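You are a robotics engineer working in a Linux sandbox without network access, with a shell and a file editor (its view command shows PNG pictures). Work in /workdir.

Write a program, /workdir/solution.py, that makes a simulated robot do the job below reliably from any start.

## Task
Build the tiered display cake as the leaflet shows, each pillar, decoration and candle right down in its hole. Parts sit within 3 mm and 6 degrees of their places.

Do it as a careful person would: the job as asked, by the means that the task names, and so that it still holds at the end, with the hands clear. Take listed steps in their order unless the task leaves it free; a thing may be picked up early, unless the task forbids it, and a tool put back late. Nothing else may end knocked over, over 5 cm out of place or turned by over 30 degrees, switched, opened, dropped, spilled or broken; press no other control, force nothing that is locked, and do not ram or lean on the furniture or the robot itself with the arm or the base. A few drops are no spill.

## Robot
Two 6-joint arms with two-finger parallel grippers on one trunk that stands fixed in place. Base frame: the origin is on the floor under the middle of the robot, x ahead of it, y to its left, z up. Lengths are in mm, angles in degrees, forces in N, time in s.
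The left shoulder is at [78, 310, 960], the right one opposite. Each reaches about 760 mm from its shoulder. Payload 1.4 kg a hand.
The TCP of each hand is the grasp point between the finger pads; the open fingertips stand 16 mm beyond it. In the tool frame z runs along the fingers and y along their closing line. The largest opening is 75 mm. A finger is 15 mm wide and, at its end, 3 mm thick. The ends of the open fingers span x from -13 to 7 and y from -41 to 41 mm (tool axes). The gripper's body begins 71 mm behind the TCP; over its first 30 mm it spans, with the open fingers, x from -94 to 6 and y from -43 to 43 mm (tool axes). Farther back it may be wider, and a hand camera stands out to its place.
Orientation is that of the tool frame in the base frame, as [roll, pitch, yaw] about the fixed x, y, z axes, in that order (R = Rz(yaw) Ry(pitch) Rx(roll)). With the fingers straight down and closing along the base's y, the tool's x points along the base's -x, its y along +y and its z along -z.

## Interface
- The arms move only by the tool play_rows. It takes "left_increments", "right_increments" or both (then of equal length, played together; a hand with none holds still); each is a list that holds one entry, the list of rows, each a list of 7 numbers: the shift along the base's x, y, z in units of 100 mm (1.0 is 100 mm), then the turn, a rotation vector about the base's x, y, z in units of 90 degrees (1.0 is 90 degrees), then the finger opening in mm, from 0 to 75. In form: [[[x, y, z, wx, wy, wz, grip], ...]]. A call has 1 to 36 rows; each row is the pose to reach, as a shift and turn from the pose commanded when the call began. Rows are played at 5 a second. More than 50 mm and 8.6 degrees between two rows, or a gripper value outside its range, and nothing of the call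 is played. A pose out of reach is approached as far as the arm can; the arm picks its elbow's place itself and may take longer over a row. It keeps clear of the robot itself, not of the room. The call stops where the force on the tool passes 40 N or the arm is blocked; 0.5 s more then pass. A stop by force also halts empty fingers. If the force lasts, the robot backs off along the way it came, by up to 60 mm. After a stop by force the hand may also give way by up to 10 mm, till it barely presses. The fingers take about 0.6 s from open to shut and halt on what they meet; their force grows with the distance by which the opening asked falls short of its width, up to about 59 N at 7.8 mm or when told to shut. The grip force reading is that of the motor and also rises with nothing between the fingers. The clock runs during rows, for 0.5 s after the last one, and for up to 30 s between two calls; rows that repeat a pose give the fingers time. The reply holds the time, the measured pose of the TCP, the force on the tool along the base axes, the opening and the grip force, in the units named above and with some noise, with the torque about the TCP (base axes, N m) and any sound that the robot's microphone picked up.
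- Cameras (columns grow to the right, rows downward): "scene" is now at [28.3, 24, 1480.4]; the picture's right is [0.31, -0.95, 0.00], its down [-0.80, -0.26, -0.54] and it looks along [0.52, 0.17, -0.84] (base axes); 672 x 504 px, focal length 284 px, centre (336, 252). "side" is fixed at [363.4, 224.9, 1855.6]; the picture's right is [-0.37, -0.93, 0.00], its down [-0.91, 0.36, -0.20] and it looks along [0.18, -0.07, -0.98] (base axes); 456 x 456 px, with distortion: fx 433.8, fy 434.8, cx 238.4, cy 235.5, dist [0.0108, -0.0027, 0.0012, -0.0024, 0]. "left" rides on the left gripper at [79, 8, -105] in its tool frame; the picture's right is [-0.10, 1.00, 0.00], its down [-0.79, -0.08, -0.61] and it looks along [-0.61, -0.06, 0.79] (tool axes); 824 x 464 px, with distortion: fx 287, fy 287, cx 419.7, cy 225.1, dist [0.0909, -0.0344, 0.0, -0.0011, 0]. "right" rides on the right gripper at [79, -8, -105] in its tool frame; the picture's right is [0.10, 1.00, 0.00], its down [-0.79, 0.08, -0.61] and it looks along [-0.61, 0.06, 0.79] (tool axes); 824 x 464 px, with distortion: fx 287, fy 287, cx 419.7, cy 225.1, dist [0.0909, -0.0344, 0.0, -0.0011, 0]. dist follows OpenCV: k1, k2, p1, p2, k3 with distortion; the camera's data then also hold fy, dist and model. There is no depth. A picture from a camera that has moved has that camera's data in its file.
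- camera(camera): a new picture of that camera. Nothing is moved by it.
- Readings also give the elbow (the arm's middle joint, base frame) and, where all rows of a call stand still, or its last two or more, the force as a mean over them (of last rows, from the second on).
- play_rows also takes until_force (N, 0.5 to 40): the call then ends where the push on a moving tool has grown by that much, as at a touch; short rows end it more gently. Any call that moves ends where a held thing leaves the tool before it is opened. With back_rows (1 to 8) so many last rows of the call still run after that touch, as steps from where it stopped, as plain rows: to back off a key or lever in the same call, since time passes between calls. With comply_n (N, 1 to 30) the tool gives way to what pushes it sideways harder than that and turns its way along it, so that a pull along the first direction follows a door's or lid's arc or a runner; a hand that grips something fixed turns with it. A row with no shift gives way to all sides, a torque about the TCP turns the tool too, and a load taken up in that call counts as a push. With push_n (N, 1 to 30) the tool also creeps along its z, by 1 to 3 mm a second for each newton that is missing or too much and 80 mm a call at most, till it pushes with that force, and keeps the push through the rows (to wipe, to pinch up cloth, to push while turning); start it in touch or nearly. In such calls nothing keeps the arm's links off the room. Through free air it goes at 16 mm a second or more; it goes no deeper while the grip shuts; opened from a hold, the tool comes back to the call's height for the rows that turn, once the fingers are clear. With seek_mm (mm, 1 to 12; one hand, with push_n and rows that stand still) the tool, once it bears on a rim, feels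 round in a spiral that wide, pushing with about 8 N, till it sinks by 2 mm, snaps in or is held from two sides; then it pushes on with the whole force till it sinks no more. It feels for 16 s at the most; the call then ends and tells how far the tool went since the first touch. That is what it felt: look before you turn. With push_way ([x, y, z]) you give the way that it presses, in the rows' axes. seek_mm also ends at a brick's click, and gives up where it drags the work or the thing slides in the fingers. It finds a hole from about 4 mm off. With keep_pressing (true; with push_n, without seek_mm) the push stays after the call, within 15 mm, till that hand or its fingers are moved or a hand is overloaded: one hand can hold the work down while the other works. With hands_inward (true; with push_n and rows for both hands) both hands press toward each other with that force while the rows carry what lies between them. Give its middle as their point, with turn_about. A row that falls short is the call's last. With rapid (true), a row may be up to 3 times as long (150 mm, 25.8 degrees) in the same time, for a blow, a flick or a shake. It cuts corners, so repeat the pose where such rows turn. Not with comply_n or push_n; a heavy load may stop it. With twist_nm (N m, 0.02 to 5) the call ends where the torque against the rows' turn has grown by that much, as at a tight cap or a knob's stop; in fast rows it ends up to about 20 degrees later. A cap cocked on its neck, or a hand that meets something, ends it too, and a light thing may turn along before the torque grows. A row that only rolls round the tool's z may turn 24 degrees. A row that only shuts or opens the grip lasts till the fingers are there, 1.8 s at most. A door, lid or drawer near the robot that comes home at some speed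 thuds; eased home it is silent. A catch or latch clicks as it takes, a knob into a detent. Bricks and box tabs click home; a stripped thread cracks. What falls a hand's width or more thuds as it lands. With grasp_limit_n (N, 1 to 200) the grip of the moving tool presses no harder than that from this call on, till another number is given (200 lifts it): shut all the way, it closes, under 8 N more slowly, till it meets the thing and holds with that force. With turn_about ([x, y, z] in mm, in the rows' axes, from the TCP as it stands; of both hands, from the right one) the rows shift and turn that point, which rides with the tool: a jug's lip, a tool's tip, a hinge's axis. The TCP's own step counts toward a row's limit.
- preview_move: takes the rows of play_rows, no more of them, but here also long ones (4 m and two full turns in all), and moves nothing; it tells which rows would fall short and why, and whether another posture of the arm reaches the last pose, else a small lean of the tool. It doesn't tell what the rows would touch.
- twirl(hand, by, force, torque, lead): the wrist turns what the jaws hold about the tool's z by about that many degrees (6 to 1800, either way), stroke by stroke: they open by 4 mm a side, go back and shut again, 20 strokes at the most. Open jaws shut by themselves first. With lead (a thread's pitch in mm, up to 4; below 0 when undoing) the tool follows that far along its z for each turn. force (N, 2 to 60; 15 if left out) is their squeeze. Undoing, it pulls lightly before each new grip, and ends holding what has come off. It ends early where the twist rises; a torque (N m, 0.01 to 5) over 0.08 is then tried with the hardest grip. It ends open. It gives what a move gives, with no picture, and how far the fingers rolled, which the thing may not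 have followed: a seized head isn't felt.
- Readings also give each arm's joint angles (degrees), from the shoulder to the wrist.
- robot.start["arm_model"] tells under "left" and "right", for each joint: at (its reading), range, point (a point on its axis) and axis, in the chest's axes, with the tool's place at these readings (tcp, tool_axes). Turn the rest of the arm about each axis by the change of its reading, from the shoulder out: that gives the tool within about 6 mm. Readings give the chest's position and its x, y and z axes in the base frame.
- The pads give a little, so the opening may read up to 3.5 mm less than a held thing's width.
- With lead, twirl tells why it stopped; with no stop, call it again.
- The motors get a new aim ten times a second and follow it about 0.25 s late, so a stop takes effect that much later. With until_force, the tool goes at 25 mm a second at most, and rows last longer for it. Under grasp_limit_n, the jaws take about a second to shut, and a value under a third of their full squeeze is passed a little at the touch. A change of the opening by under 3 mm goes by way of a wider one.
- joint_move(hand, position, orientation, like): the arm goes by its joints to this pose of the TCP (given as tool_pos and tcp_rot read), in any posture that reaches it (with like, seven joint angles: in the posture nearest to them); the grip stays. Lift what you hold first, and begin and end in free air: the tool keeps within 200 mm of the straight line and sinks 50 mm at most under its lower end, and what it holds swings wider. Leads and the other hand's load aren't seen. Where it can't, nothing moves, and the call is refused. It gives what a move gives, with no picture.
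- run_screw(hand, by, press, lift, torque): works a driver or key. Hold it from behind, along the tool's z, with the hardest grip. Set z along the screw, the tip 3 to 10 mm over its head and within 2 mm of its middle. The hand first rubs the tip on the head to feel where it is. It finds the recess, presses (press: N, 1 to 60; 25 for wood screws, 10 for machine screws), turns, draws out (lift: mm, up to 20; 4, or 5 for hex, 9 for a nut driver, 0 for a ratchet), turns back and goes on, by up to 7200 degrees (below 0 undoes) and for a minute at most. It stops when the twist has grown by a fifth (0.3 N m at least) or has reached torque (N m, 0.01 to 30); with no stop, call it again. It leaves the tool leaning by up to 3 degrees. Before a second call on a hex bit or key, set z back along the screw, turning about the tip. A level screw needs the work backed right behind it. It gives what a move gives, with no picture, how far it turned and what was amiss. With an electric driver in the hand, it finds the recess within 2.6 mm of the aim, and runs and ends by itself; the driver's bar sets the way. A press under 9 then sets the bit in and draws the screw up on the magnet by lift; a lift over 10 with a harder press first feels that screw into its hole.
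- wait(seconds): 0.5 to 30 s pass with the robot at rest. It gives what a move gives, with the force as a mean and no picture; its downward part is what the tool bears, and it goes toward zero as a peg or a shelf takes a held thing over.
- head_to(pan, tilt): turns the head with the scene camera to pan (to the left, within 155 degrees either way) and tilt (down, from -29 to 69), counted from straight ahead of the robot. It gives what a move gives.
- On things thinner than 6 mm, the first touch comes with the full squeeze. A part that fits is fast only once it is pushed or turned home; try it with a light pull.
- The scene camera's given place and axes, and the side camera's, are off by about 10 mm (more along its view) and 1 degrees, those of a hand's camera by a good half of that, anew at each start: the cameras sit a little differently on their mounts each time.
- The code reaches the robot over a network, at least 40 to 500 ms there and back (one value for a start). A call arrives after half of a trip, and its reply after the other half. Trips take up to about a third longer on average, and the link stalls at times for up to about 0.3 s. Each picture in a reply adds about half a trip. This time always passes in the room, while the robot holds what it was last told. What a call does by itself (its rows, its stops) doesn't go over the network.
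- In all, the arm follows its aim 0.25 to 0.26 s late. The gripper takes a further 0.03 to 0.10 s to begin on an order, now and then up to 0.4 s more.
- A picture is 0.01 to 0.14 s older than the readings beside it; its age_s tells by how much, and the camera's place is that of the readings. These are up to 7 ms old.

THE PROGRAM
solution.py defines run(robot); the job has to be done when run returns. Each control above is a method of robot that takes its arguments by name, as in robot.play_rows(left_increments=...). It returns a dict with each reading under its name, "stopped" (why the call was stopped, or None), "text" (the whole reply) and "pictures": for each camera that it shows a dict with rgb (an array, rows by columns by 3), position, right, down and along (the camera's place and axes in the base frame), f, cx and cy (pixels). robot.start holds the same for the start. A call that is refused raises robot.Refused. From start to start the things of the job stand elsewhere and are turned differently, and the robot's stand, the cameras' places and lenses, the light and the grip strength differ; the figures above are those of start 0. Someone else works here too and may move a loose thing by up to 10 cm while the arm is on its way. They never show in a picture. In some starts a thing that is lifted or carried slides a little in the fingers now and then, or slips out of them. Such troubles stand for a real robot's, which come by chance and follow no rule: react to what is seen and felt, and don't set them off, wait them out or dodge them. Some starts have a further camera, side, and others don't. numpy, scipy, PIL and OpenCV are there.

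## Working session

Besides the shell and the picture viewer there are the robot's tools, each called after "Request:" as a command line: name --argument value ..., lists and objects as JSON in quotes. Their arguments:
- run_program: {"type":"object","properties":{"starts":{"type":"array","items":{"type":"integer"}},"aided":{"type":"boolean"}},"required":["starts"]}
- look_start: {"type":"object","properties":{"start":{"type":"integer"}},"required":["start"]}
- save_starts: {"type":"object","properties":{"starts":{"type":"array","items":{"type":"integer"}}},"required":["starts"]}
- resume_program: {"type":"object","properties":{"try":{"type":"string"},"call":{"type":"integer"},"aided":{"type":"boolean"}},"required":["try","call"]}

Start 0 reads:
time_s: 0.0
left_tool_pos: [274.7, 444.1, 1017.7]
left_tcp_rot: [179.6, 0.0, -179.8]
left_contact_force: [0.0, -0.6, -0.5]
left_wrist_torque: [-0.02, -0.01, -0.02]
left_finger_gap: 74.9
left_finger_force: 0.1
left_joint angles: [-29.0, 5.6, 0.0, 90.2, 84.1, 90.4, -28.8]
left_elbow: [100.5, 320.0, 1223.0]
right_tool_pos: [285.5, -172.2, 1021.3]
right_tcp_rot: [179.5, -0.2, -179.9]
right_contact_force: [0.6, 0.0, -0.1]
right_wrist_torque: [0.0, 0.02, 0.05]
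right_finger_gap: 75.2
right_finger_force: 0.0
right_joint angles: [25.1, 6.3, 0.0, 88.6, 85.1, 89.5, 25.0]
right_elbow: [105.2, -279.6, 1219.9]
chest position: [0.2, -0.0, 960.0]
chest axes: [[1.0, 0.0, 0.0], [0.0, 1.0, 0.0], [0.0, 0.0, 1.0]]
head pan, tilt: [17.9, 57.1]
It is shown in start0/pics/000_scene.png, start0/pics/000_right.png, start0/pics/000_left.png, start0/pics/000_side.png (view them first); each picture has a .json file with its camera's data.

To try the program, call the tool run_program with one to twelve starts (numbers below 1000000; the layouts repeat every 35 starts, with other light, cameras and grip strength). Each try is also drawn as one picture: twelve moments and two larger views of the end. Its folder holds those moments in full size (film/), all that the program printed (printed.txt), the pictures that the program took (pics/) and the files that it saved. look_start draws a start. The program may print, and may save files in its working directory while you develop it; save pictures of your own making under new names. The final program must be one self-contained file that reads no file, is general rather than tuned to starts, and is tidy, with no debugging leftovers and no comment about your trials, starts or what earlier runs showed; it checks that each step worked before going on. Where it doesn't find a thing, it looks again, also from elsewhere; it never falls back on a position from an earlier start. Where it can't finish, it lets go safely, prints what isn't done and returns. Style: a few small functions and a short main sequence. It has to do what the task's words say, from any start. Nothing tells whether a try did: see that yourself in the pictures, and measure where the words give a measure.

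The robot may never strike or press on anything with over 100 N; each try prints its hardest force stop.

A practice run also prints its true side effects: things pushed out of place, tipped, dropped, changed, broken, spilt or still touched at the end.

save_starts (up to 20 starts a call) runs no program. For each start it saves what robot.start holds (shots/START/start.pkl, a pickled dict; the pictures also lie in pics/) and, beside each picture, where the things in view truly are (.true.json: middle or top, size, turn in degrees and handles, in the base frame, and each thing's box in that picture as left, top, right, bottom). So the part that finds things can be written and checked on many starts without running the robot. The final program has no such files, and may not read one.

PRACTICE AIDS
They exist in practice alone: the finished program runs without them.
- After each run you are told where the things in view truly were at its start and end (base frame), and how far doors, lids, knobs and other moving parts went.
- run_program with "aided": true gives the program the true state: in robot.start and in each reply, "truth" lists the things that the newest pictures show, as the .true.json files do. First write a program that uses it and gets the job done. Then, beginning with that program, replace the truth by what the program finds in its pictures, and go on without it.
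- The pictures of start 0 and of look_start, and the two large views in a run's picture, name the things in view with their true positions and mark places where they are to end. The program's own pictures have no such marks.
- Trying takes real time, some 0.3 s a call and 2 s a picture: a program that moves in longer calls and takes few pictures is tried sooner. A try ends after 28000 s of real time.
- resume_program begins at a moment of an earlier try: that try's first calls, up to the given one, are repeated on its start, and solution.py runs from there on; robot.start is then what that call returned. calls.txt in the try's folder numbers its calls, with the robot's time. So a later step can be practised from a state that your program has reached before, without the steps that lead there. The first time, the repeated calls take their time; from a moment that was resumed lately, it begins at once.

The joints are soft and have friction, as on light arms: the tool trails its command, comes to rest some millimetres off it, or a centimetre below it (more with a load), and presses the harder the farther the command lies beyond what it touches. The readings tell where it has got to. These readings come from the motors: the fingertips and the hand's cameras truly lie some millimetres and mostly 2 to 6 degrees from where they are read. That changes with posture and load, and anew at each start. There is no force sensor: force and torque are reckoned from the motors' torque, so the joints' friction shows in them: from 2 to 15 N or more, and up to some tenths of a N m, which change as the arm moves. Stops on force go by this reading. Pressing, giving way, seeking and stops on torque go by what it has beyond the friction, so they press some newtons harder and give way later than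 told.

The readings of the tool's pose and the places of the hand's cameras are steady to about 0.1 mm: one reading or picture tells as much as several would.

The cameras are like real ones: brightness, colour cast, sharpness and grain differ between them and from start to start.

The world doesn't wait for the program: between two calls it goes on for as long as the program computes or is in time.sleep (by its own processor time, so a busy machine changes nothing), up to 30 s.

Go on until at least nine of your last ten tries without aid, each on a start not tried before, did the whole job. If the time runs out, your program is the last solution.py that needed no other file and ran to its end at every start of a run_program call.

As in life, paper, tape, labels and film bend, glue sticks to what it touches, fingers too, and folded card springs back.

```bash
cd /workdir; ls -laR . | head -60; cat start0/pics/*.json; nproc; python3 -V; pip list 2>/dev/null
```

```text
.:
total 16
drwxr-xr-x  4 agent agent 4096 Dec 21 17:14 .
drwxr-xr-x 22 root  root  4096 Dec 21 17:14 ..
drwxr-xr-x  2 agent agent 4096 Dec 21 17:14 pics
drwxr-xr-x  3 agent agent 4096 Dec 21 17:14 start0

./pics:
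total 8
drwxr-xr-x 2 agent agent 4096 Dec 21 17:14 .
drwxr-xr-x 4 agent agent 4096 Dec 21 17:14 ..

./start0:
total 12
drwxr-xr-x 3 agent agent 4096 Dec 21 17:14 .
drwxr-xr-x 4 agent agent 4096 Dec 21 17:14 ..
drwxr-xr-x 2 agent agent 4096 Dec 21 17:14 pics

./start0/pics:
total 1544
drwxr-xr-x 2 agent agent   4096 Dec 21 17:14 .
drwxr-xr-x 3 agent agent   4096 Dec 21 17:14 ..
-rw-r--r-- 1 agent agent    273 Jan  1  1970 000_left.json
-rw-r--r-- 1 agent agent 430424 Jan  1  1970 000_left.png
-rw-r--r-- 1 agent agent    271 Jan  1  1970 000_right.json
-rw-r--r-- 1 agent agent 431764 Jan  1  1970 000_right.png
-rw-r--r-- 1 agent agent    193 Jan  1  1970 000_scene.json
-rw-r--r-- 1 agent agent 417693 Jan  1  1970 000_scene.png
-rw-r--r-- 1 agent agent    275 Jan  1  1970 000_side.json
-rw-r--r-- 1 agent agent 269067 Jan  1  1970 000_side.png
{"position": [195.4, 450.0, 1123.0], "right": [0.0944, 0.9955, 0.0075], "down": [0.7882, -0.0794, 0.6102], "along": [0.6081, -0.0517, -0.7921], "f": 287.0, "cx": 419.7, "cy": 225.1, "fy": 287.0, "dist": [0.0909, -0.0344, 0.0, -0.0011, 0], "model": "radial", "age_s": 0.045}{"position": [206.4, -180.4, 1126.0], "right": [-0.0998, 0.9949, 0.0092], "down": [0.7891, 0.0735, 0.6098], "along": [0.606, 0.068, -0.7925], "f": 287.0, "cx": 419.7, "cy": 225.1, "fy": 287.0, "dist": [0.0909, -0.0344, 0.0, -0.0011, 0], "model": "radial", "age_s": 0.054}{"position": [28.3, 24.0, 1480.4], "right": [0.3073, -0.9516, 0.0], "down": [-0.7987, -0.2579, -0.5436], "along": [0.5173, 0.167, -0.8393], "f": 283.9, "cx": 336.0, "cy": 252.0, "age_s": 0.055}{"position": [363.4, 224.9, 1855.6], "right": [-0.371, -0.9286, 0.0], "down": [-0.9102, 0.3636, -0.1983], "along": [0.1842, -0.0736, -0.9801], "f": 433.8, "cx": 238.4, "cy": 235.5, "fy": 434.8, "dist": [0.0108, -0.0027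, 0.0012, -0.0024, 0], "model": "radial", "age_s": 0.078}2
Python 3.13.15
```

View /workdir/start0/pics/000_scene.png

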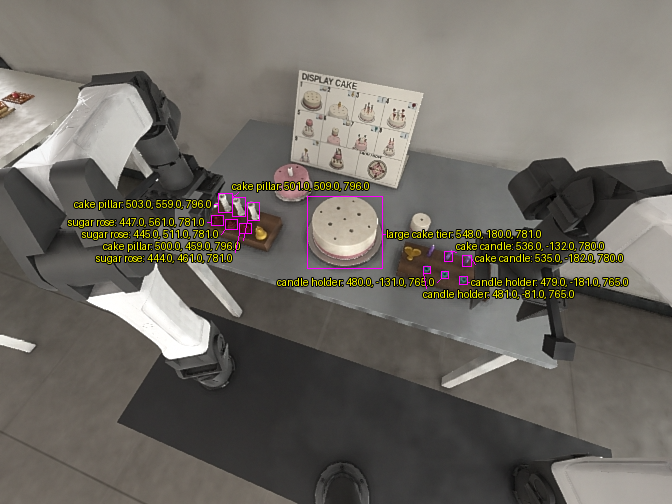

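View /workdir/start0/pics/000_right.png

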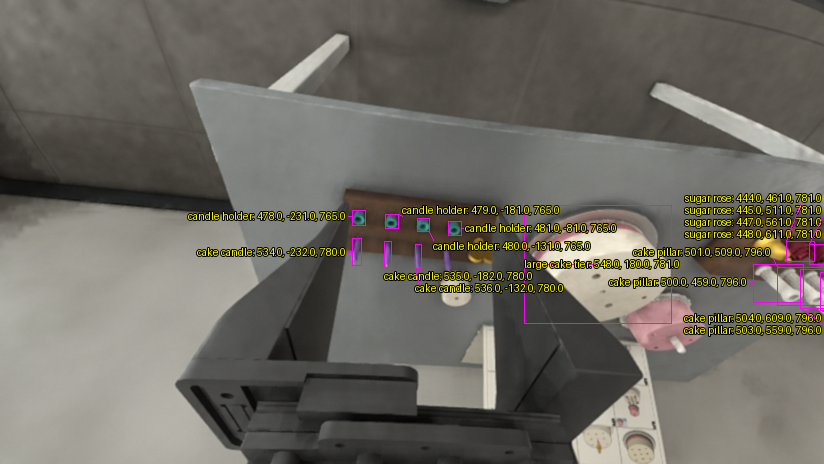

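View /workdir/start0/pics/000_left.png

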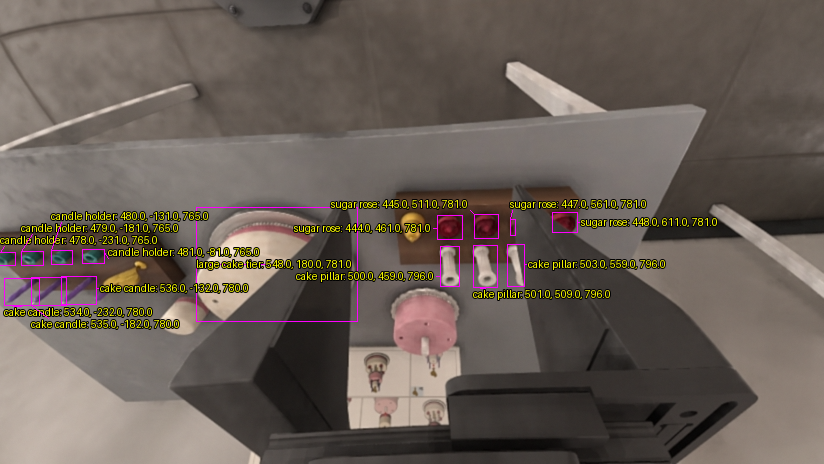

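View /workdir/start0/pics/000_side.png

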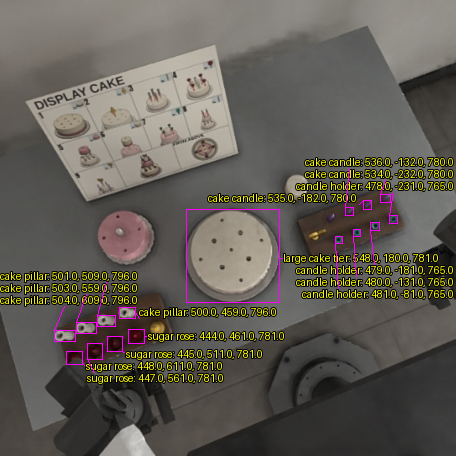

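Request:
save_starts --starts '[0,1,2,3,4,5,6,7,8,9,10,11,12,13,14,15,16,17,18,19]'

```text
shots/0: start.pkl, pics/000_scene.true.json, pics/000_right.true.json, pics/000_left.true.json, pics/000_side.true.json
shots/1: start.pkl, pics/000_scene.true.json, pics/000_right.true.json, pics/000_left.true.json, pics/000_side.true.json
shots/2: start.pkl, pics/000_scene.true.json, pics/000_right.true.json, pics/000_left.true.json, pics/000_side.true.json
shots/3: start.pkl, pics/000_scene.true.json, pics/000_right.true.json, pics/000_left.true.json, pics/000_side.true.json
shots/4: start.pkl, pics/000_scene.true.json, pics/000_right.true.json, pics/000_left.true.json, pics/000_side.true.json
shots/5: start.pkl, pics/000_scene.true.json, pics/000_right.true.json, pics/000_left.true.json, pics/000_side.true.json
shots/6: start.pkl, pics/000_scene.true.json, pics/000_right.true.json, pics/000_left.true.json, pics/000_side.true.json
shots/7: start.pkl, pics/000_scene.true.json, pics/000_right.true.json, pics/000_left.true.json, pics/000_side.true.json
shots/8: start.pkl, pics/000_scene.true.json, pics/000_right.true.json, pics/000_left.true.json, pics/000_side.true.json
shots/9: start.pkl, pics/000_scene.true.json, pics/000_right.true.json, pics/000_left.true.json, pics/000_side.true.json
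shots/10: start.pkl, pics/000_scene.true.json, pics/000_right.true.json, pics/000_left.true.json, pics/000_side.true.json
shots/11: start.pkl, pics/000_scene.true.json, pics/000_right.true.json, pics/000_left.true.json, pics/000_side.true.json
shots/12: start.pkl, pics/000_scene.true.json, pics/000_right.true.json, pics/000_left.true.json, pics/000_side.true.json
shots/13: start.pkl, pics/000_scene.true.json, pics/000_right.true.json, pics/000_left.true.json, pics/000_side.true.json
shots/14: start.pkl, pics/000_scene.true.json, pics/000_right.true.json, pics/000_left.true.json, pics/000_side.true.json
shots/15: start.pkl, pics/000_scene.true.json, pics/000_right.true.json, pics/000_left.true.json, pics/000_side.true.json
shots/16: start.pkl, pics/000_scene.true.json, pics/000_right.true.json, pics/000_left.true.json, pics/000_side.true.json
shots/17: start.pkl, pics/000_scene.true.json, pics/000_right.true.json, pics/000_left.true.json, pics/000_side.true.json
shots/18: start.pkl, pics/000_scene.true.json, pics/000_right.true.json, pics/000_left.true.json, pics/000_side.true.json
shots/19: start.pkl, pics/000_scene.true.json, pics/000_right.true.json, pics/000_left.true.json, pics/000_side.true.json
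```

Request:
save_starts --starts '[20,21,22,23,24,25,26,27,28,29,30,31,32,33,34]'

```text
shots/20: start.pkl, pics/000_scene.true.json, pics/000_right.true.json, pics/000_left.true.json, pics/000_side.true.json
shots/21: start.pkl, pics/000_scene.true.json, pics/000_right.true.json, pics/000_left.true.json, pics/000_side.true.json
shots/22: start.pkl, pics/000_scene.true.json, pics/000_right.true.json, pics/000_left.true.json, pics/000_side.true.json
shots/23: start.pkl, pics/000_scene.true.json, pics/000_right.true.json, pics/000_left.true.json, pics/000_side.true.json
shots/24: start.pkl, pics/000_scene.true.json, pics/000_right.true.json, pics/000_left.true.json, pics/000_side.true.json
shots/25: start.pkl, pics/000_scene.true.json, pics/000_right.true.json, pics/000_left.true.json, pics/000_side.true.json
shots/26: start.pkl, pics/000_scene.true.json, pics/000_right.true.json, pics/000_left.true.json, pics/000_side.true.json
shots/27: start.pkl, pics/000_scene.true.json, pics/000_right.true.json, pics/000_left.true.json, pics/000_side.true.json
shots/28: start.pkl, pics/000_scene.true.json, pics/000_right.true.json, pics/000_left.true.json, pics/000_side.true.json
shots/29: start.pkl, pics/000_scene.true.json, pics/000_right.true.json, pics/000_left.true.json, pics/000_side.true.json
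shots/30: start.pkl, pics/000_scene.true.json, pics/000_right.true.json, pics/000_left.true.json, pics/000_side.true.json
shots/31: start.pkl, pics/000_scene.true.json, pics/000_right.true.json, pics/000_left.true.json, pics/000_side.true.json
shots/32: start.pkl, pics/000_scene.true.json, pics/000_right.true.json, pics/000_left.true.json, pics/000_side.true.json
shots/33: start.pkl, pics/000_scene.true.json, pics/000_right.true.json, pics/000_left.true.json, pics/000_side.true.json
shots/34: start.pkl, pics/000_scene.true.json, pics/000_right.true.json, pics/000_left.true.json, pics/000_side.true.json
```

```bash
cd /workdir; ls -R shots/0; for f in shots/0/pics/*.true.json; do echo $f; cat $f; echo; done; python3 -c "
import pickle
d=pickle.load(open('shots/0/start.pkl','rb'))
for k,v in d.items():
    if k=='pictures':
        for c,p in v.items(): print(c,{a:(b if a!='rgb' else b.shape) for a,b in p.items()})
    else: print(k,repr(v))
"
```

```text
shots/0:
pics
start.pkl

shots/0/pics:
000_left.json
000_left.png
000_left.true.json
000_right.json
000_right.png
000_right.true.json
000_scene.json
000_scene.png
000_scene.true.json
000_side.json
000_side.png
000_side.true.json
shots/0/pics/000_left.true.json
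{"time_s": 0.0, "things": [{"name": "large cake tier", "centre": [548.0, 180.0, 781.0], "size": [236.0, 236.0, 82.0], "yaw": -94.0, "tilt": 0, "foot_top_z": [740.0, 822.0], "box": [196, 207, 357, 321]}, {"name": "cake pillar", "centre": [504.0, 609.0, 796.0], "size": [23.0, 23.0, 92.0], "yaw": -92.0, "tilt": 0, "foot_top_z": [750.0, 842.0]}, {"name": "sugar rose", "centre": [448.0, 611.0, 781.0], "size": [32.0, 32.0, 47.0], "yaw": -92.0, "tilt": 0, "foot_top_z": [758.0, 805.0], "box": [552, 212, 577, 232]}, {"name": "candle holder", "centre": [478.0, -231.0, 765.0], "size": [17.0, 17.0, 30.0], "yaw": -91.0, "tilt": 0, "foot_top_z": [750.0, 780.0], "box": [-6, 252, 15, 265]}, {"name": "cake candle", "centre": [534.0, -232.0, 780.0], "size": [8.0, 8.0, 68.0], "yaw": -91.0, "tilt": 0, "foot_top_z": [746.0, 814.0], "box": [4, 278, 39, 305]}, {"name": "cake pillar", "centre": [503.0, 559.0, 796.0], "size": [23.0, 23.0, 92.0], "yaw": -92.0, "tilt": 0, "foot_top_z": [750.0, 842.0], "box": [507, 244, 524, 286]}, {"name": "sugar rose", "centre": [447.0, 561.0, 781.0], "size": [32.0, 32.0, 47.0], "yaw": -92.0, "tilt": 0, "foot_top_z": [758.0, 805.0], "box": [510, 219, 515, 235]}, {"name": "candle holder", "centre": [479.0, -181.0, 765.0], "size": [17.0, 17.0, 30.0], "yaw": -91.0, "tilt": 0, "foot_top_z": [750.0, 780.0], "box": [21, 251, 43, 265]}, {"name": "cake candle", "centre": [535.0, -182.0, 780.0], "size": [8.0, 8.0, 68.0], "yaw": -91.0, "tilt": 0, "foot_top_z": [746.0, 814.0], "box": [31, 277, 66, 305]}, {"name": "cake pillar", "centre": [501.0, 509.0, 796.0], "size": [23.0, 23.0, 92.0], "yaw": -92.0, "tilt": 0, "foot_top_z": [750.0, 842.0], "box": [473, 245, 497, 287]}, {"name": "sugar rose", "centre": [445.0, 511.0, 781.0], "size": [32.0, 32.0, 47.0], "yaw": -92.0, "tilt":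 0, "foot_top_z": [758.0, 805.0], "box": [474, 214, 498, 238]}, {"name": "candle holder", "centre": [480.0, -131.0, 765.0], "size": [17.0, 17.0, 30.0], "yaw": -91.0, "tilt": 0, "foot_top_z": [750.0, 780.0], "box": [51, 250, 72, 264]}, {"name": "cake candle", "centre": [536.0, -132.0, 780.0], "size": [8.0, 8.0, 68.0], "yaw": -91.0, "tilt": 0, "foot_top_z": [746.0, 814.0], "box": [61, 276, 96, 304]}, {"name": "cake pillar", "centre": [500.0, 459.0, 796.0], "size": [23.0, 23.0, 92.0], "yaw": -92.0, "tilt": 0, "foot_top_z": [750.0, 842.0], "box": [440, 246, 459, 286]}, {"name": "sugar rose", "centre": [444.0, 461.0, 781.0], "size": [32.0, 32.0, 47.0], "yaw": -92.0, "tilt": 0, "foot_top_z": [758.0, 805.0], "box": [437, 215, 462, 239]}, {"name": "candle holder", "centre": [481.0, -81.0, 765.0], "size": [17.0, 17.0, 30.0], "yaw": -91.0, "tilt": 0, "foot_top_z": [750.0, 780.0], "box": [82, 249, 104, 263]}]}
shots/0/pics/000_right.true.json
{"time_s": 0.0, "things": [{"name": "large cake tier", "centre": [548.0, 180.0, 781.0], "size": [236.0, 236.0, 82.0], "yaw": -94.0, "tilt": 0, "foot_top_z": [740.0, 822.0], "box": [524, 205, 671, 323]}, {"name": "cake pillar", "centre": [504.0, 609.0, 796.0], "size": [23.0, 23.0, 92.0], "yaw": -92.0, "tilt": 0, "foot_top_z": [750.0, 842.0], "box": [820, 272, 865, 310]}, {"name": "sugar rose", "centre": [448.0, 611.0, 781.0], "size": [32.0, 32.0, 47.0], "yaw": -92.0, "tilt": 0, "foot_top_z": [758.0, 805.0], "box": [851, 250, 874, 269]}, {"name": "candle holder", "centre": [478.0, -231.0, 765.0], "size": [17.0, 17.0, 30.0], "yaw": -91.0, "tilt": 0, "foot_top_z": [750.0, 780.0], "box": [352, 210, 365, 225]}, {"name": "cake candle", "centre": [534.0, -232.0, 780.0], "size": [8.0, 8.0, 68.0], "yaw": -91.0, "tilt": 0, "foot_top_z": [746.0, 814.0], "box":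 [352, 238, 361, 265]}, {"name": "cake pillar", "centre": [503.0, 559.0, 796.0], "size": [23.0, 23.0, 92.0], "yaw": -92.0, "tilt": 0, "foot_top_z": [750.0, 842.0], "box": [800, 269, 847, 308]}, {"name": "sugar rose", "centre": [447.0, 561.0, 781.0], "size": [32.0, 32.0, 47.0], "yaw": -92.0, "tilt": 0, "foot_top_z": [758.0, 805.0], "box": [831, 248, 857, 267]}, {"name": "candle holder", "centre": [479.0, -181.0, 765.0], "size": [17.0, 17.0, 30.0], "yaw": -91.0, "tilt": 0, "foot_top_z": [750.0, 780.0], "box": [385, 214, 398, 228]}, {"name": "cake candle", "centre": [535.0, -182.0, 780.0], "size": [8.0, 8.0, 68.0], "yaw": -91.0, "tilt": 0, "foot_top_z": [746.0, 814.0], "box": [384, 241, 391, 267]}, {"name": "cake pillar", "centre": [501.0, 509.0, 796.0], "size": [23.0, 23.0, 92.0], "yaw": -92.0, "tilt": 0, "foot_top_z": [750.0, 842.0], "box": [777, 267, 826, 305]}, {"name": "sugar rose", "centre": [445.0, 511.0, 781.0], "size": [32.0, 32.0, 47.0], "yaw": -92.0, "tilt": 0, "foot_top_z": [758.0, 805.0], "box": [809, 244, 838, 264]}, {"name": "candle holder", "centre": [480.0, -131.0, 765.0], "size": [17.0, 17.0, 30.0], "yaw": -91.0, "tilt": 0, "foot_top_z": [750.0, 780.0], "box": [417, 218, 429, 231]}, {"name": "cake candle", "centre": [536.0, -132.0, 780.0], "size": [8.0, 8.0, 68.0], "yaw": -91.0, "tilt": 0, "foot_top_z": [746.0, 814.0], "box": [415, 244, 421, 268]}, {"name": "cake pillar", "centre": [500.0, 459.0, 796.0], "size": [23.0, 23.0, 92.0], "yaw": -92.0, "tilt": 0, "foot_top_z": [750.0, 842.0], "box": [753, 264, 803, 302]}, {"name": "sugar rose", "centre": [444.0, 461.0, 781.0], "size": [32.0, 32.0, 47.0], "yaw": -92.0, "tilt": 0, "foot_top_z": [758.0, 805.0], "box": [786, 241, 814, 261]}, {"name": "candle holder", "centre": [481.0, -81.0, 765.0], "size": [17.0, 17.0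, 30.0], "yaw": -91.0, "tilt": 0, "foot_top_z": [750.0, 780.0], "box": [448, 221, 461, 235]}]}
shots/0/pics/000_scene.true.json
{"time_s": 0.0, "things": [{"name": "large cake tier", "centre": [548.0, 180.0, 781.0], "size": [236.0, 236.0, 82.0], "yaw": -94.0, "tilt": 0, "foot_top_z": [740.0, 822.0], "box": [307, 196, 382, 268]}, {"name": "cake pillar", "centre": [504.0, 609.0, 796.0], "size": [23.0, 23.0, 92.0], "yaw": -92.0, "tilt": 0, "foot_top_z": [750.0, 842.0]}, {"name": "sugar rose", "centre": [448.0, 611.0, 781.0], "size": [32.0, 32.0, 47.0], "yaw": -92.0, "tilt": 0, "foot_top_z": [758.0, 805.0]}, {"name": "candle holder", "centre": [478.0, -231.0, 765.0], "size": [17.0, 17.0, 30.0], "yaw": -91.0, "tilt": 0, "foot_top_z": [750.0, 780.0]}, {"name": "cake candle", "centre": [534.0, -232.0, 780.0], "size": [8.0, 8.0, 68.0], "yaw": -91.0, "tilt": 0, "foot_top_z": [746.0, 814.0]}, {"name": "cake pillar", "centre": [503.0, 559.0, 796.0], "size": [23.0, 23.0, 92.0], "yaw": -92.0, "tilt": 0, "foot_top_z": [750.0, 842.0], "box": [218, 193, 232, 212]}, {"name": "sugar rose", "centre": [447.0, 561.0, 781.0], "size": [32.0, 32.0, 47.0], "yaw": -92.0, "tilt": 0, "foot_top_z": [758.0, 805.0], "box": [211, 215, 223, 225]}, {"name": "candle holder", "centre": [479.0, -181.0, 765.0], "size": [17.0, 17.0, 30.0], "yaw": -91.0, "tilt": 0, "foot_top_z": [750.0, 780.0], "box": [459, 276, 467, 284]}, {"name": "cake candle", "centre": [535.0, -182.0, 780.0], "size": [8.0, 8.0, 68.0], "yaw": -91.0, "tilt": 0, "foot_top_z": [746.0, 814.0], "box": [462, 255, 471, 266]}, {"name": "cake pillar", "centre": [501.0, 509.0, 796.0], "size": [23.0, 23.0, 92.0], "yaw": -92.0, "tilt": 0, "foot_top_z": [750.0, 842.0], "box": [232, 197, 245, 216]}, {"name": "sugar rose", "centre": [445.0, 511.0, 781.0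], "size": [32.0, 32.0, 47.0], "yaw": -92.0, "tilt": 0, "foot_top_z": [758.0, 805.0], "box": [225, 219, 237, 229]}, {"name": "candle holder", "centre": [480.0, -131.0, 765.0], "size": [17.0, 17.0, 30.0], "yaw": -91.0, "tilt": 0, "foot_top_z": [750.0, 780.0], "box": [441, 271, 448, 278]}, {"name": "cake candle", "centre": [536.0, -132.0, 780.0], "size": [8.0, 8.0, 68.0], "yaw": -91.0, "tilt": 0, "foot_top_z": [746.0, 814.0], "box": [444, 251, 452, 261]}, {"name": "cake pillar", "centre": [500.0, 459.0, 796.0], "size": [23.0, 23.0, 92.0], "yaw": -92.0, "tilt": 0, "foot_top_z": [750.0, 842.0], "box": [247, 202, 259, 220]}, {"name": "sugar rose", "centre": [444.0, 461.0, 781.0], "size": [32.0, 32.0, 47.0], "yaw": -92.0, "tilt": 0, "foot_top_z": [758.0, 805.0], "box": [239, 223, 251, 233]}, {"name": "candle holder", "centre": [481.0, -81.0, 765.0], "size": [17.0, 17.0, 30.0], "yaw": -91.0, "tilt": 0, "foot_top_z": [750.0, 780.0], "box": [423, 266, 430, 273]}]}
shots/0/pics/000_side.true.json
{"time_s": 0.0, "things": [{"name": "large cake tier", "centre": [548.0, 180.0, 781.0], "size": [236.0, 236.0, 82.0], "yaw": -94.0, "tilt": 0, "foot_top_z": [740.0, 822.0], "box": [186, 209, 279, 302]}, {"name": "cake pillar", "centre": [504.0, 609.0, 796.0], "size": [23.0, 23.0, 92.0], "yaw": -92.0, "tilt": 0, "foot_top_z": [750.0, 842.0], "box": [54, 330, 75, 341]}, {"name": "sugar rose", "centre": [448.0, 611.0, 781.0], "size": [32.0, 32.0, 47.0], "yaw": -92.0, "tilt": 0, "foot_top_z": [758.0, 805.0], "box": [66, 351, 82, 364]}, {"name": "candle holder", "centre": [478.0, -231.0, 765.0], "size": [17.0, 17.0, 30.0], "yaw": -91.0, "tilt": 0, "foot_top_z": [750.0, 780.0], "box": [389, 215, 397, 223]}, {"name": "cake candle", "centre": [534.0, -232.0, 780.0], "size": [8.0, 8.0, 68.0], "yaw":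 -91.0, "tilt": 0, "foot_top_z": [746.0, 814.0], "box": [380, 194, 390, 202]}, {"name": "cake pillar", "centre": [503.0, 559.0, 796.0], "size": [23.0, 23.0, 92.0], "yaw": -92.0, "tilt": 0, "foot_top_z": [750.0, 842.0], "box": [76, 322, 96, 333]}, {"name": "sugar rose", "centre": [447.0, 561.0, 781.0], "size": [32.0, 32.0, 47.0], "yaw": -92.0, "tilt": 0, "foot_top_z": [758.0, 805.0], "box": [87, 343, 102, 359]}, {"name": "candle holder", "centre": [479.0, -181.0, 765.0], "size": [17.0, 17.0, 30.0], "yaw": -91.0, "tilt": 0, "foot_top_z": [750.0, 780.0], "box": [370, 222, 379, 230]}, {"name": "cake candle", "centre": [535.0, -182.0, 780.0], "size": [8.0, 8.0, 68.0], "yaw": -91.0, "tilt": 0, "foot_top_z": [746.0, 814.0], "box": [363, 200, 371, 209]}, {"name": "cake pillar", "centre": [501.0, 509.0, 796.0], "size": [23.0, 23.0, 92.0], "yaw": -92.0, "tilt": 0, "foot_top_z": [750.0, 842.0], "box": [97, 315, 115, 326]}, {"name": "sugar rose", "centre": [445.0, 511.0, 781.0], "size": [32.0, 32.0, 47.0], "yaw": -92.0, "tilt": 0, "foot_top_z": [758.0, 805.0], "box": [107, 336, 122, 351]}, {"name": "candle holder", "centre": [480.0, -131.0, 765.0], "size": [17.0, 17.0, 30.0], "yaw": -91.0, "tilt": 0, "foot_top_z": [750.0, 780.0], "box": [353, 229, 360, 236]}, {"name": "cake candle", "centre": [536.0, -132.0, 780.0], "size": [8.0, 8.0, 68.0], "yaw": -91.0, "tilt": 0, "foot_top_z": [746.0, 814.0], "box": [345, 207, 353, 215]}, {"name": "cake pillar", "centre": [500.0, 459.0, 796.0], "size": [23.0, 23.0, 92.0], "yaw": -92.0, "tilt": 0, "foot_top_z": [750.0, 842.0], "box": [119, 307, 135, 318]}, {"name": "sugar rose", "centre": [444.0, 461.0, 781.0], "size": [32.0, 32.0, 47.0], "yaw": -92.0, "tilt": 0, "foot_top_z": [758.0, 805.0], "box": [128, 329, 144, 343]}, {"name": "candle holder",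 "centre": [481.0, -81.0, 765.0], "size": [17.0, 17.0, 30.0], "yaw": -91.0, "tilt": 0, "foot_top_z": [750.0, 780.0], "box": [335, 236, 342, 243]}]}
stopped None
text 'time_s: 0.0\nleft_tool_pos: [274.7, 444.1, 1017.7]\nleft_tcp_rot: [179.6, 0.0, -179.8]\nleft_contact_force: [0.0, -0.6, -0.5]\nleft_wrist_torque: [-0.02, -0.01, -0.02]\nleft_finger_gap: 74.9\nleft_finger_force: 0.1\nleft_joint angles: [-29.0, 5.6, 0.0, 90.2, 84.1, 90.4, -28.8]\nleft_elbow: [100.5, 320.0, 1223.0]\nright_tool_pos: [285.5, -172.2, 1021.3]\nright_tcp_rot: [179.5, -0.2, -179.9]\nright_contact_force: [0.6, 0.0, -0.1]\nright_wrist_torque: [0.0, 0.02, 0.05]\nright_finger_gap: 75.2\nright_finger_force: 0.0\nright_joint angles: [25.1, 6.3, 0.0, 88.6, 85.1, 89.5, 25.0]\nright_elbow: [105.2, -279.6, 1219.9]\nchest position: [0.2, -0.0, 960.0]\nchest axes: [[1.0, 0.0, 0.0], [0.0, 1.0, 0.0], [0.0, 0.0, 1.0]]\nhead pan, tilt: [17.9, 57.1]'
time_s 0.0
left_tool_pos [274.7, 444.1, 1017.7]
left_tcp_rot [179.6, 0.0, -179.8]
left_contact_force [0.0, -0.6, -0.5]
left_wrist_torque [-0.02, -0.01, -0.02]
left_finger_gap 74.9
left_finger_force 0.1
left_joint angles [-29.0, 5.6, 0.0, 90.2, 84.1, 90.4, -28.8]
left_elbow [100.5, 320.0, 1223.0]
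right_tool_pos [285.5, -172.2, 1021.3]
right_tcp_rot [179.5, -0.2, -179.9]
right_contact_force [0.6, 0.0, -0.1]
right_wrist_torque [0.0, 0.02, 0.05]
right_finger_gap 75.2
right_finger_force 0.0
right_joint angles [25.1, 6.3, 0.0, 88.6, 85.1, 89.5, 25.0]
right_elbow [105.2, -279.6, 1219.9]
chest position [0.2, -0.0, 960.0]
chest axes [[1.0, 0.0, 0.0], [0.0, 1.0, 0.0], [0.0, 0.0, 1.0]]
head pan, tilt [17.9, 57.1]
scene {'position': array([  28.3,   24. , 1480.4]), 'right': array([ 0.3073, -0.9516,  0.    ]), 'down': array([-0.7987, -0.2579, -0.5436]), 'along': array([ 0.5173,  0.167 , -0.8393]), 'f': 283.9, 'cx': 336.0, 'cy': 252.0, 'age_s': 0.055, 'rgb': (504, 672, 3)}
right {'position': array([ 206.4, -180.4, 1126. ]), 'right': array([-0.0998,  0.9949,  0.0092]), 'down': array([0.7891, 0.0735, 0.6098]), 'along': array([ 0.606 ,  0.068 , -0.7925]), 'f': 287.0, 'cx': 419.7, 'cy': 225.1, 'fy': 287.0, 'dist': array([ 0.0909, -0.0344,  0.    , -0.0011,  0.    ]), 'model': 'radial', 'age_s': 0.054, 'rgb': (464, 824, 3)}
left {'position': array([ 195.4,  450. , 1123. ]), 'right': array([0.0944, 0.9955, 0.0075]), 'down': array([ 0.7882, -0.0794,  0.6102]), 'along': array([ 0.6081, -0.0517, -0.7921]), 'f': 287.0, 'cx': 419.7, 'cy': 225.1, 'fy': 287.0, 'dist': array([ 0.0909, -0.0344,  0.    , -0.0011,  0.    ]), 'model': 'radial', 'age_s': 0.045, 'rgb': (464, 824, 3)}
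side {'position': array([ 363.4,  224.9, 1855.6]), 'right': array([-0.371 , -0.9286,  0.    ]), 'down': array([-0.9102,  0.3636, -0.1983]), 'along': array([ 0.1842, -0.0736, -0.9801]), 'f': 433.8, 'cx': 238.4, 'cy': 235.5, 'fy': 434.8, 'dist': array([ 0.0108, -0.0027,  0.0012, -0.0024,  0.    ]), 'model': 'radial', 'age_s': 0.078, 'rgb': (456, 456, 3)}
arm_model {'left': {'at': [-28.95, 5.57, 0.0, 90.19, 84.07, 90.35, -28.8], 'range': [[-148.0, 173.0], [-88.0, 118.0], [0.0, 0.0], [2.0, 175.0], [-88.0, 88.0], [2.0, 178.0], [-118.0, 118.0]], 'point': [[60.0, 300.0, -40.9], [77.5, 309.7, 0.0], [77.5, 309.7, 0.0], [99.9, 322.1, 262.8], [318.5, 443.0, 297.9], [353.2, 462.2, 224.0], [318.7, 443.4, 188.6]], 'axis': [[0.0, 0.0, -1.0], [-0.4841, 0.875, 0.0], [0.0, 0.0, 0.0], [-0.4841, 0.875, 0.0], [-0.4841, 0.875, 0.0], [0.875, 0.4841, 0.0029], [0.0004, -0.0068, 1.0]], 'slides': [False, False, False, False, False, False, False], 'tcp': [274.6, 444.1, 57.6], 'tool_axes': [[-1.0, -0.0027, 0.0004], [-0.0027, 1.0, 0.0068], [-0.0004, 0.0068, -1.0]]}, 'right': {'at': [25.13, 6.29, 0.0, 88.57, 85.1, 89.52, 25.02], 'range': [[-148.0, 173.0], [-88.0, 118.0], [0.0, 0.0], [2.0, 175.0], [-88.0, 88.0], [2.0, 178.0], [-118.0, 118.0]], 'point': [[60.0, -300.0, -40.9], [78.1, -291.5, 0.0], [78.1, -291.5, 0.0], [104.3, -279.2, 262.4], [329.9, -173.4, 301.4], [365.7, -156.6, 227.5], [329.9, -173.1, 192.1]], 'axis': [[0.0, 0.0, 1.0], [-0.4246, 0.9054, 0.0], [0.0, 0.0, 0.0], [-0.4246, 0.9054, 0.0], [-0.4246, 0.9054, 0.0], [-0.9054, -0.4246, -0.0008], [-0.0028, 0.0079, -1.0]], 'slides': [False, False, False, False, False, False, False], 'tcp': [285.5, -172.1, 61.3], 'tool_axes': [[-1.0, -0.0018, 0.0028], [-0.0018, 1.0, 0.0079], [-0.0028, 0.0079, -1.0]]}}
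```

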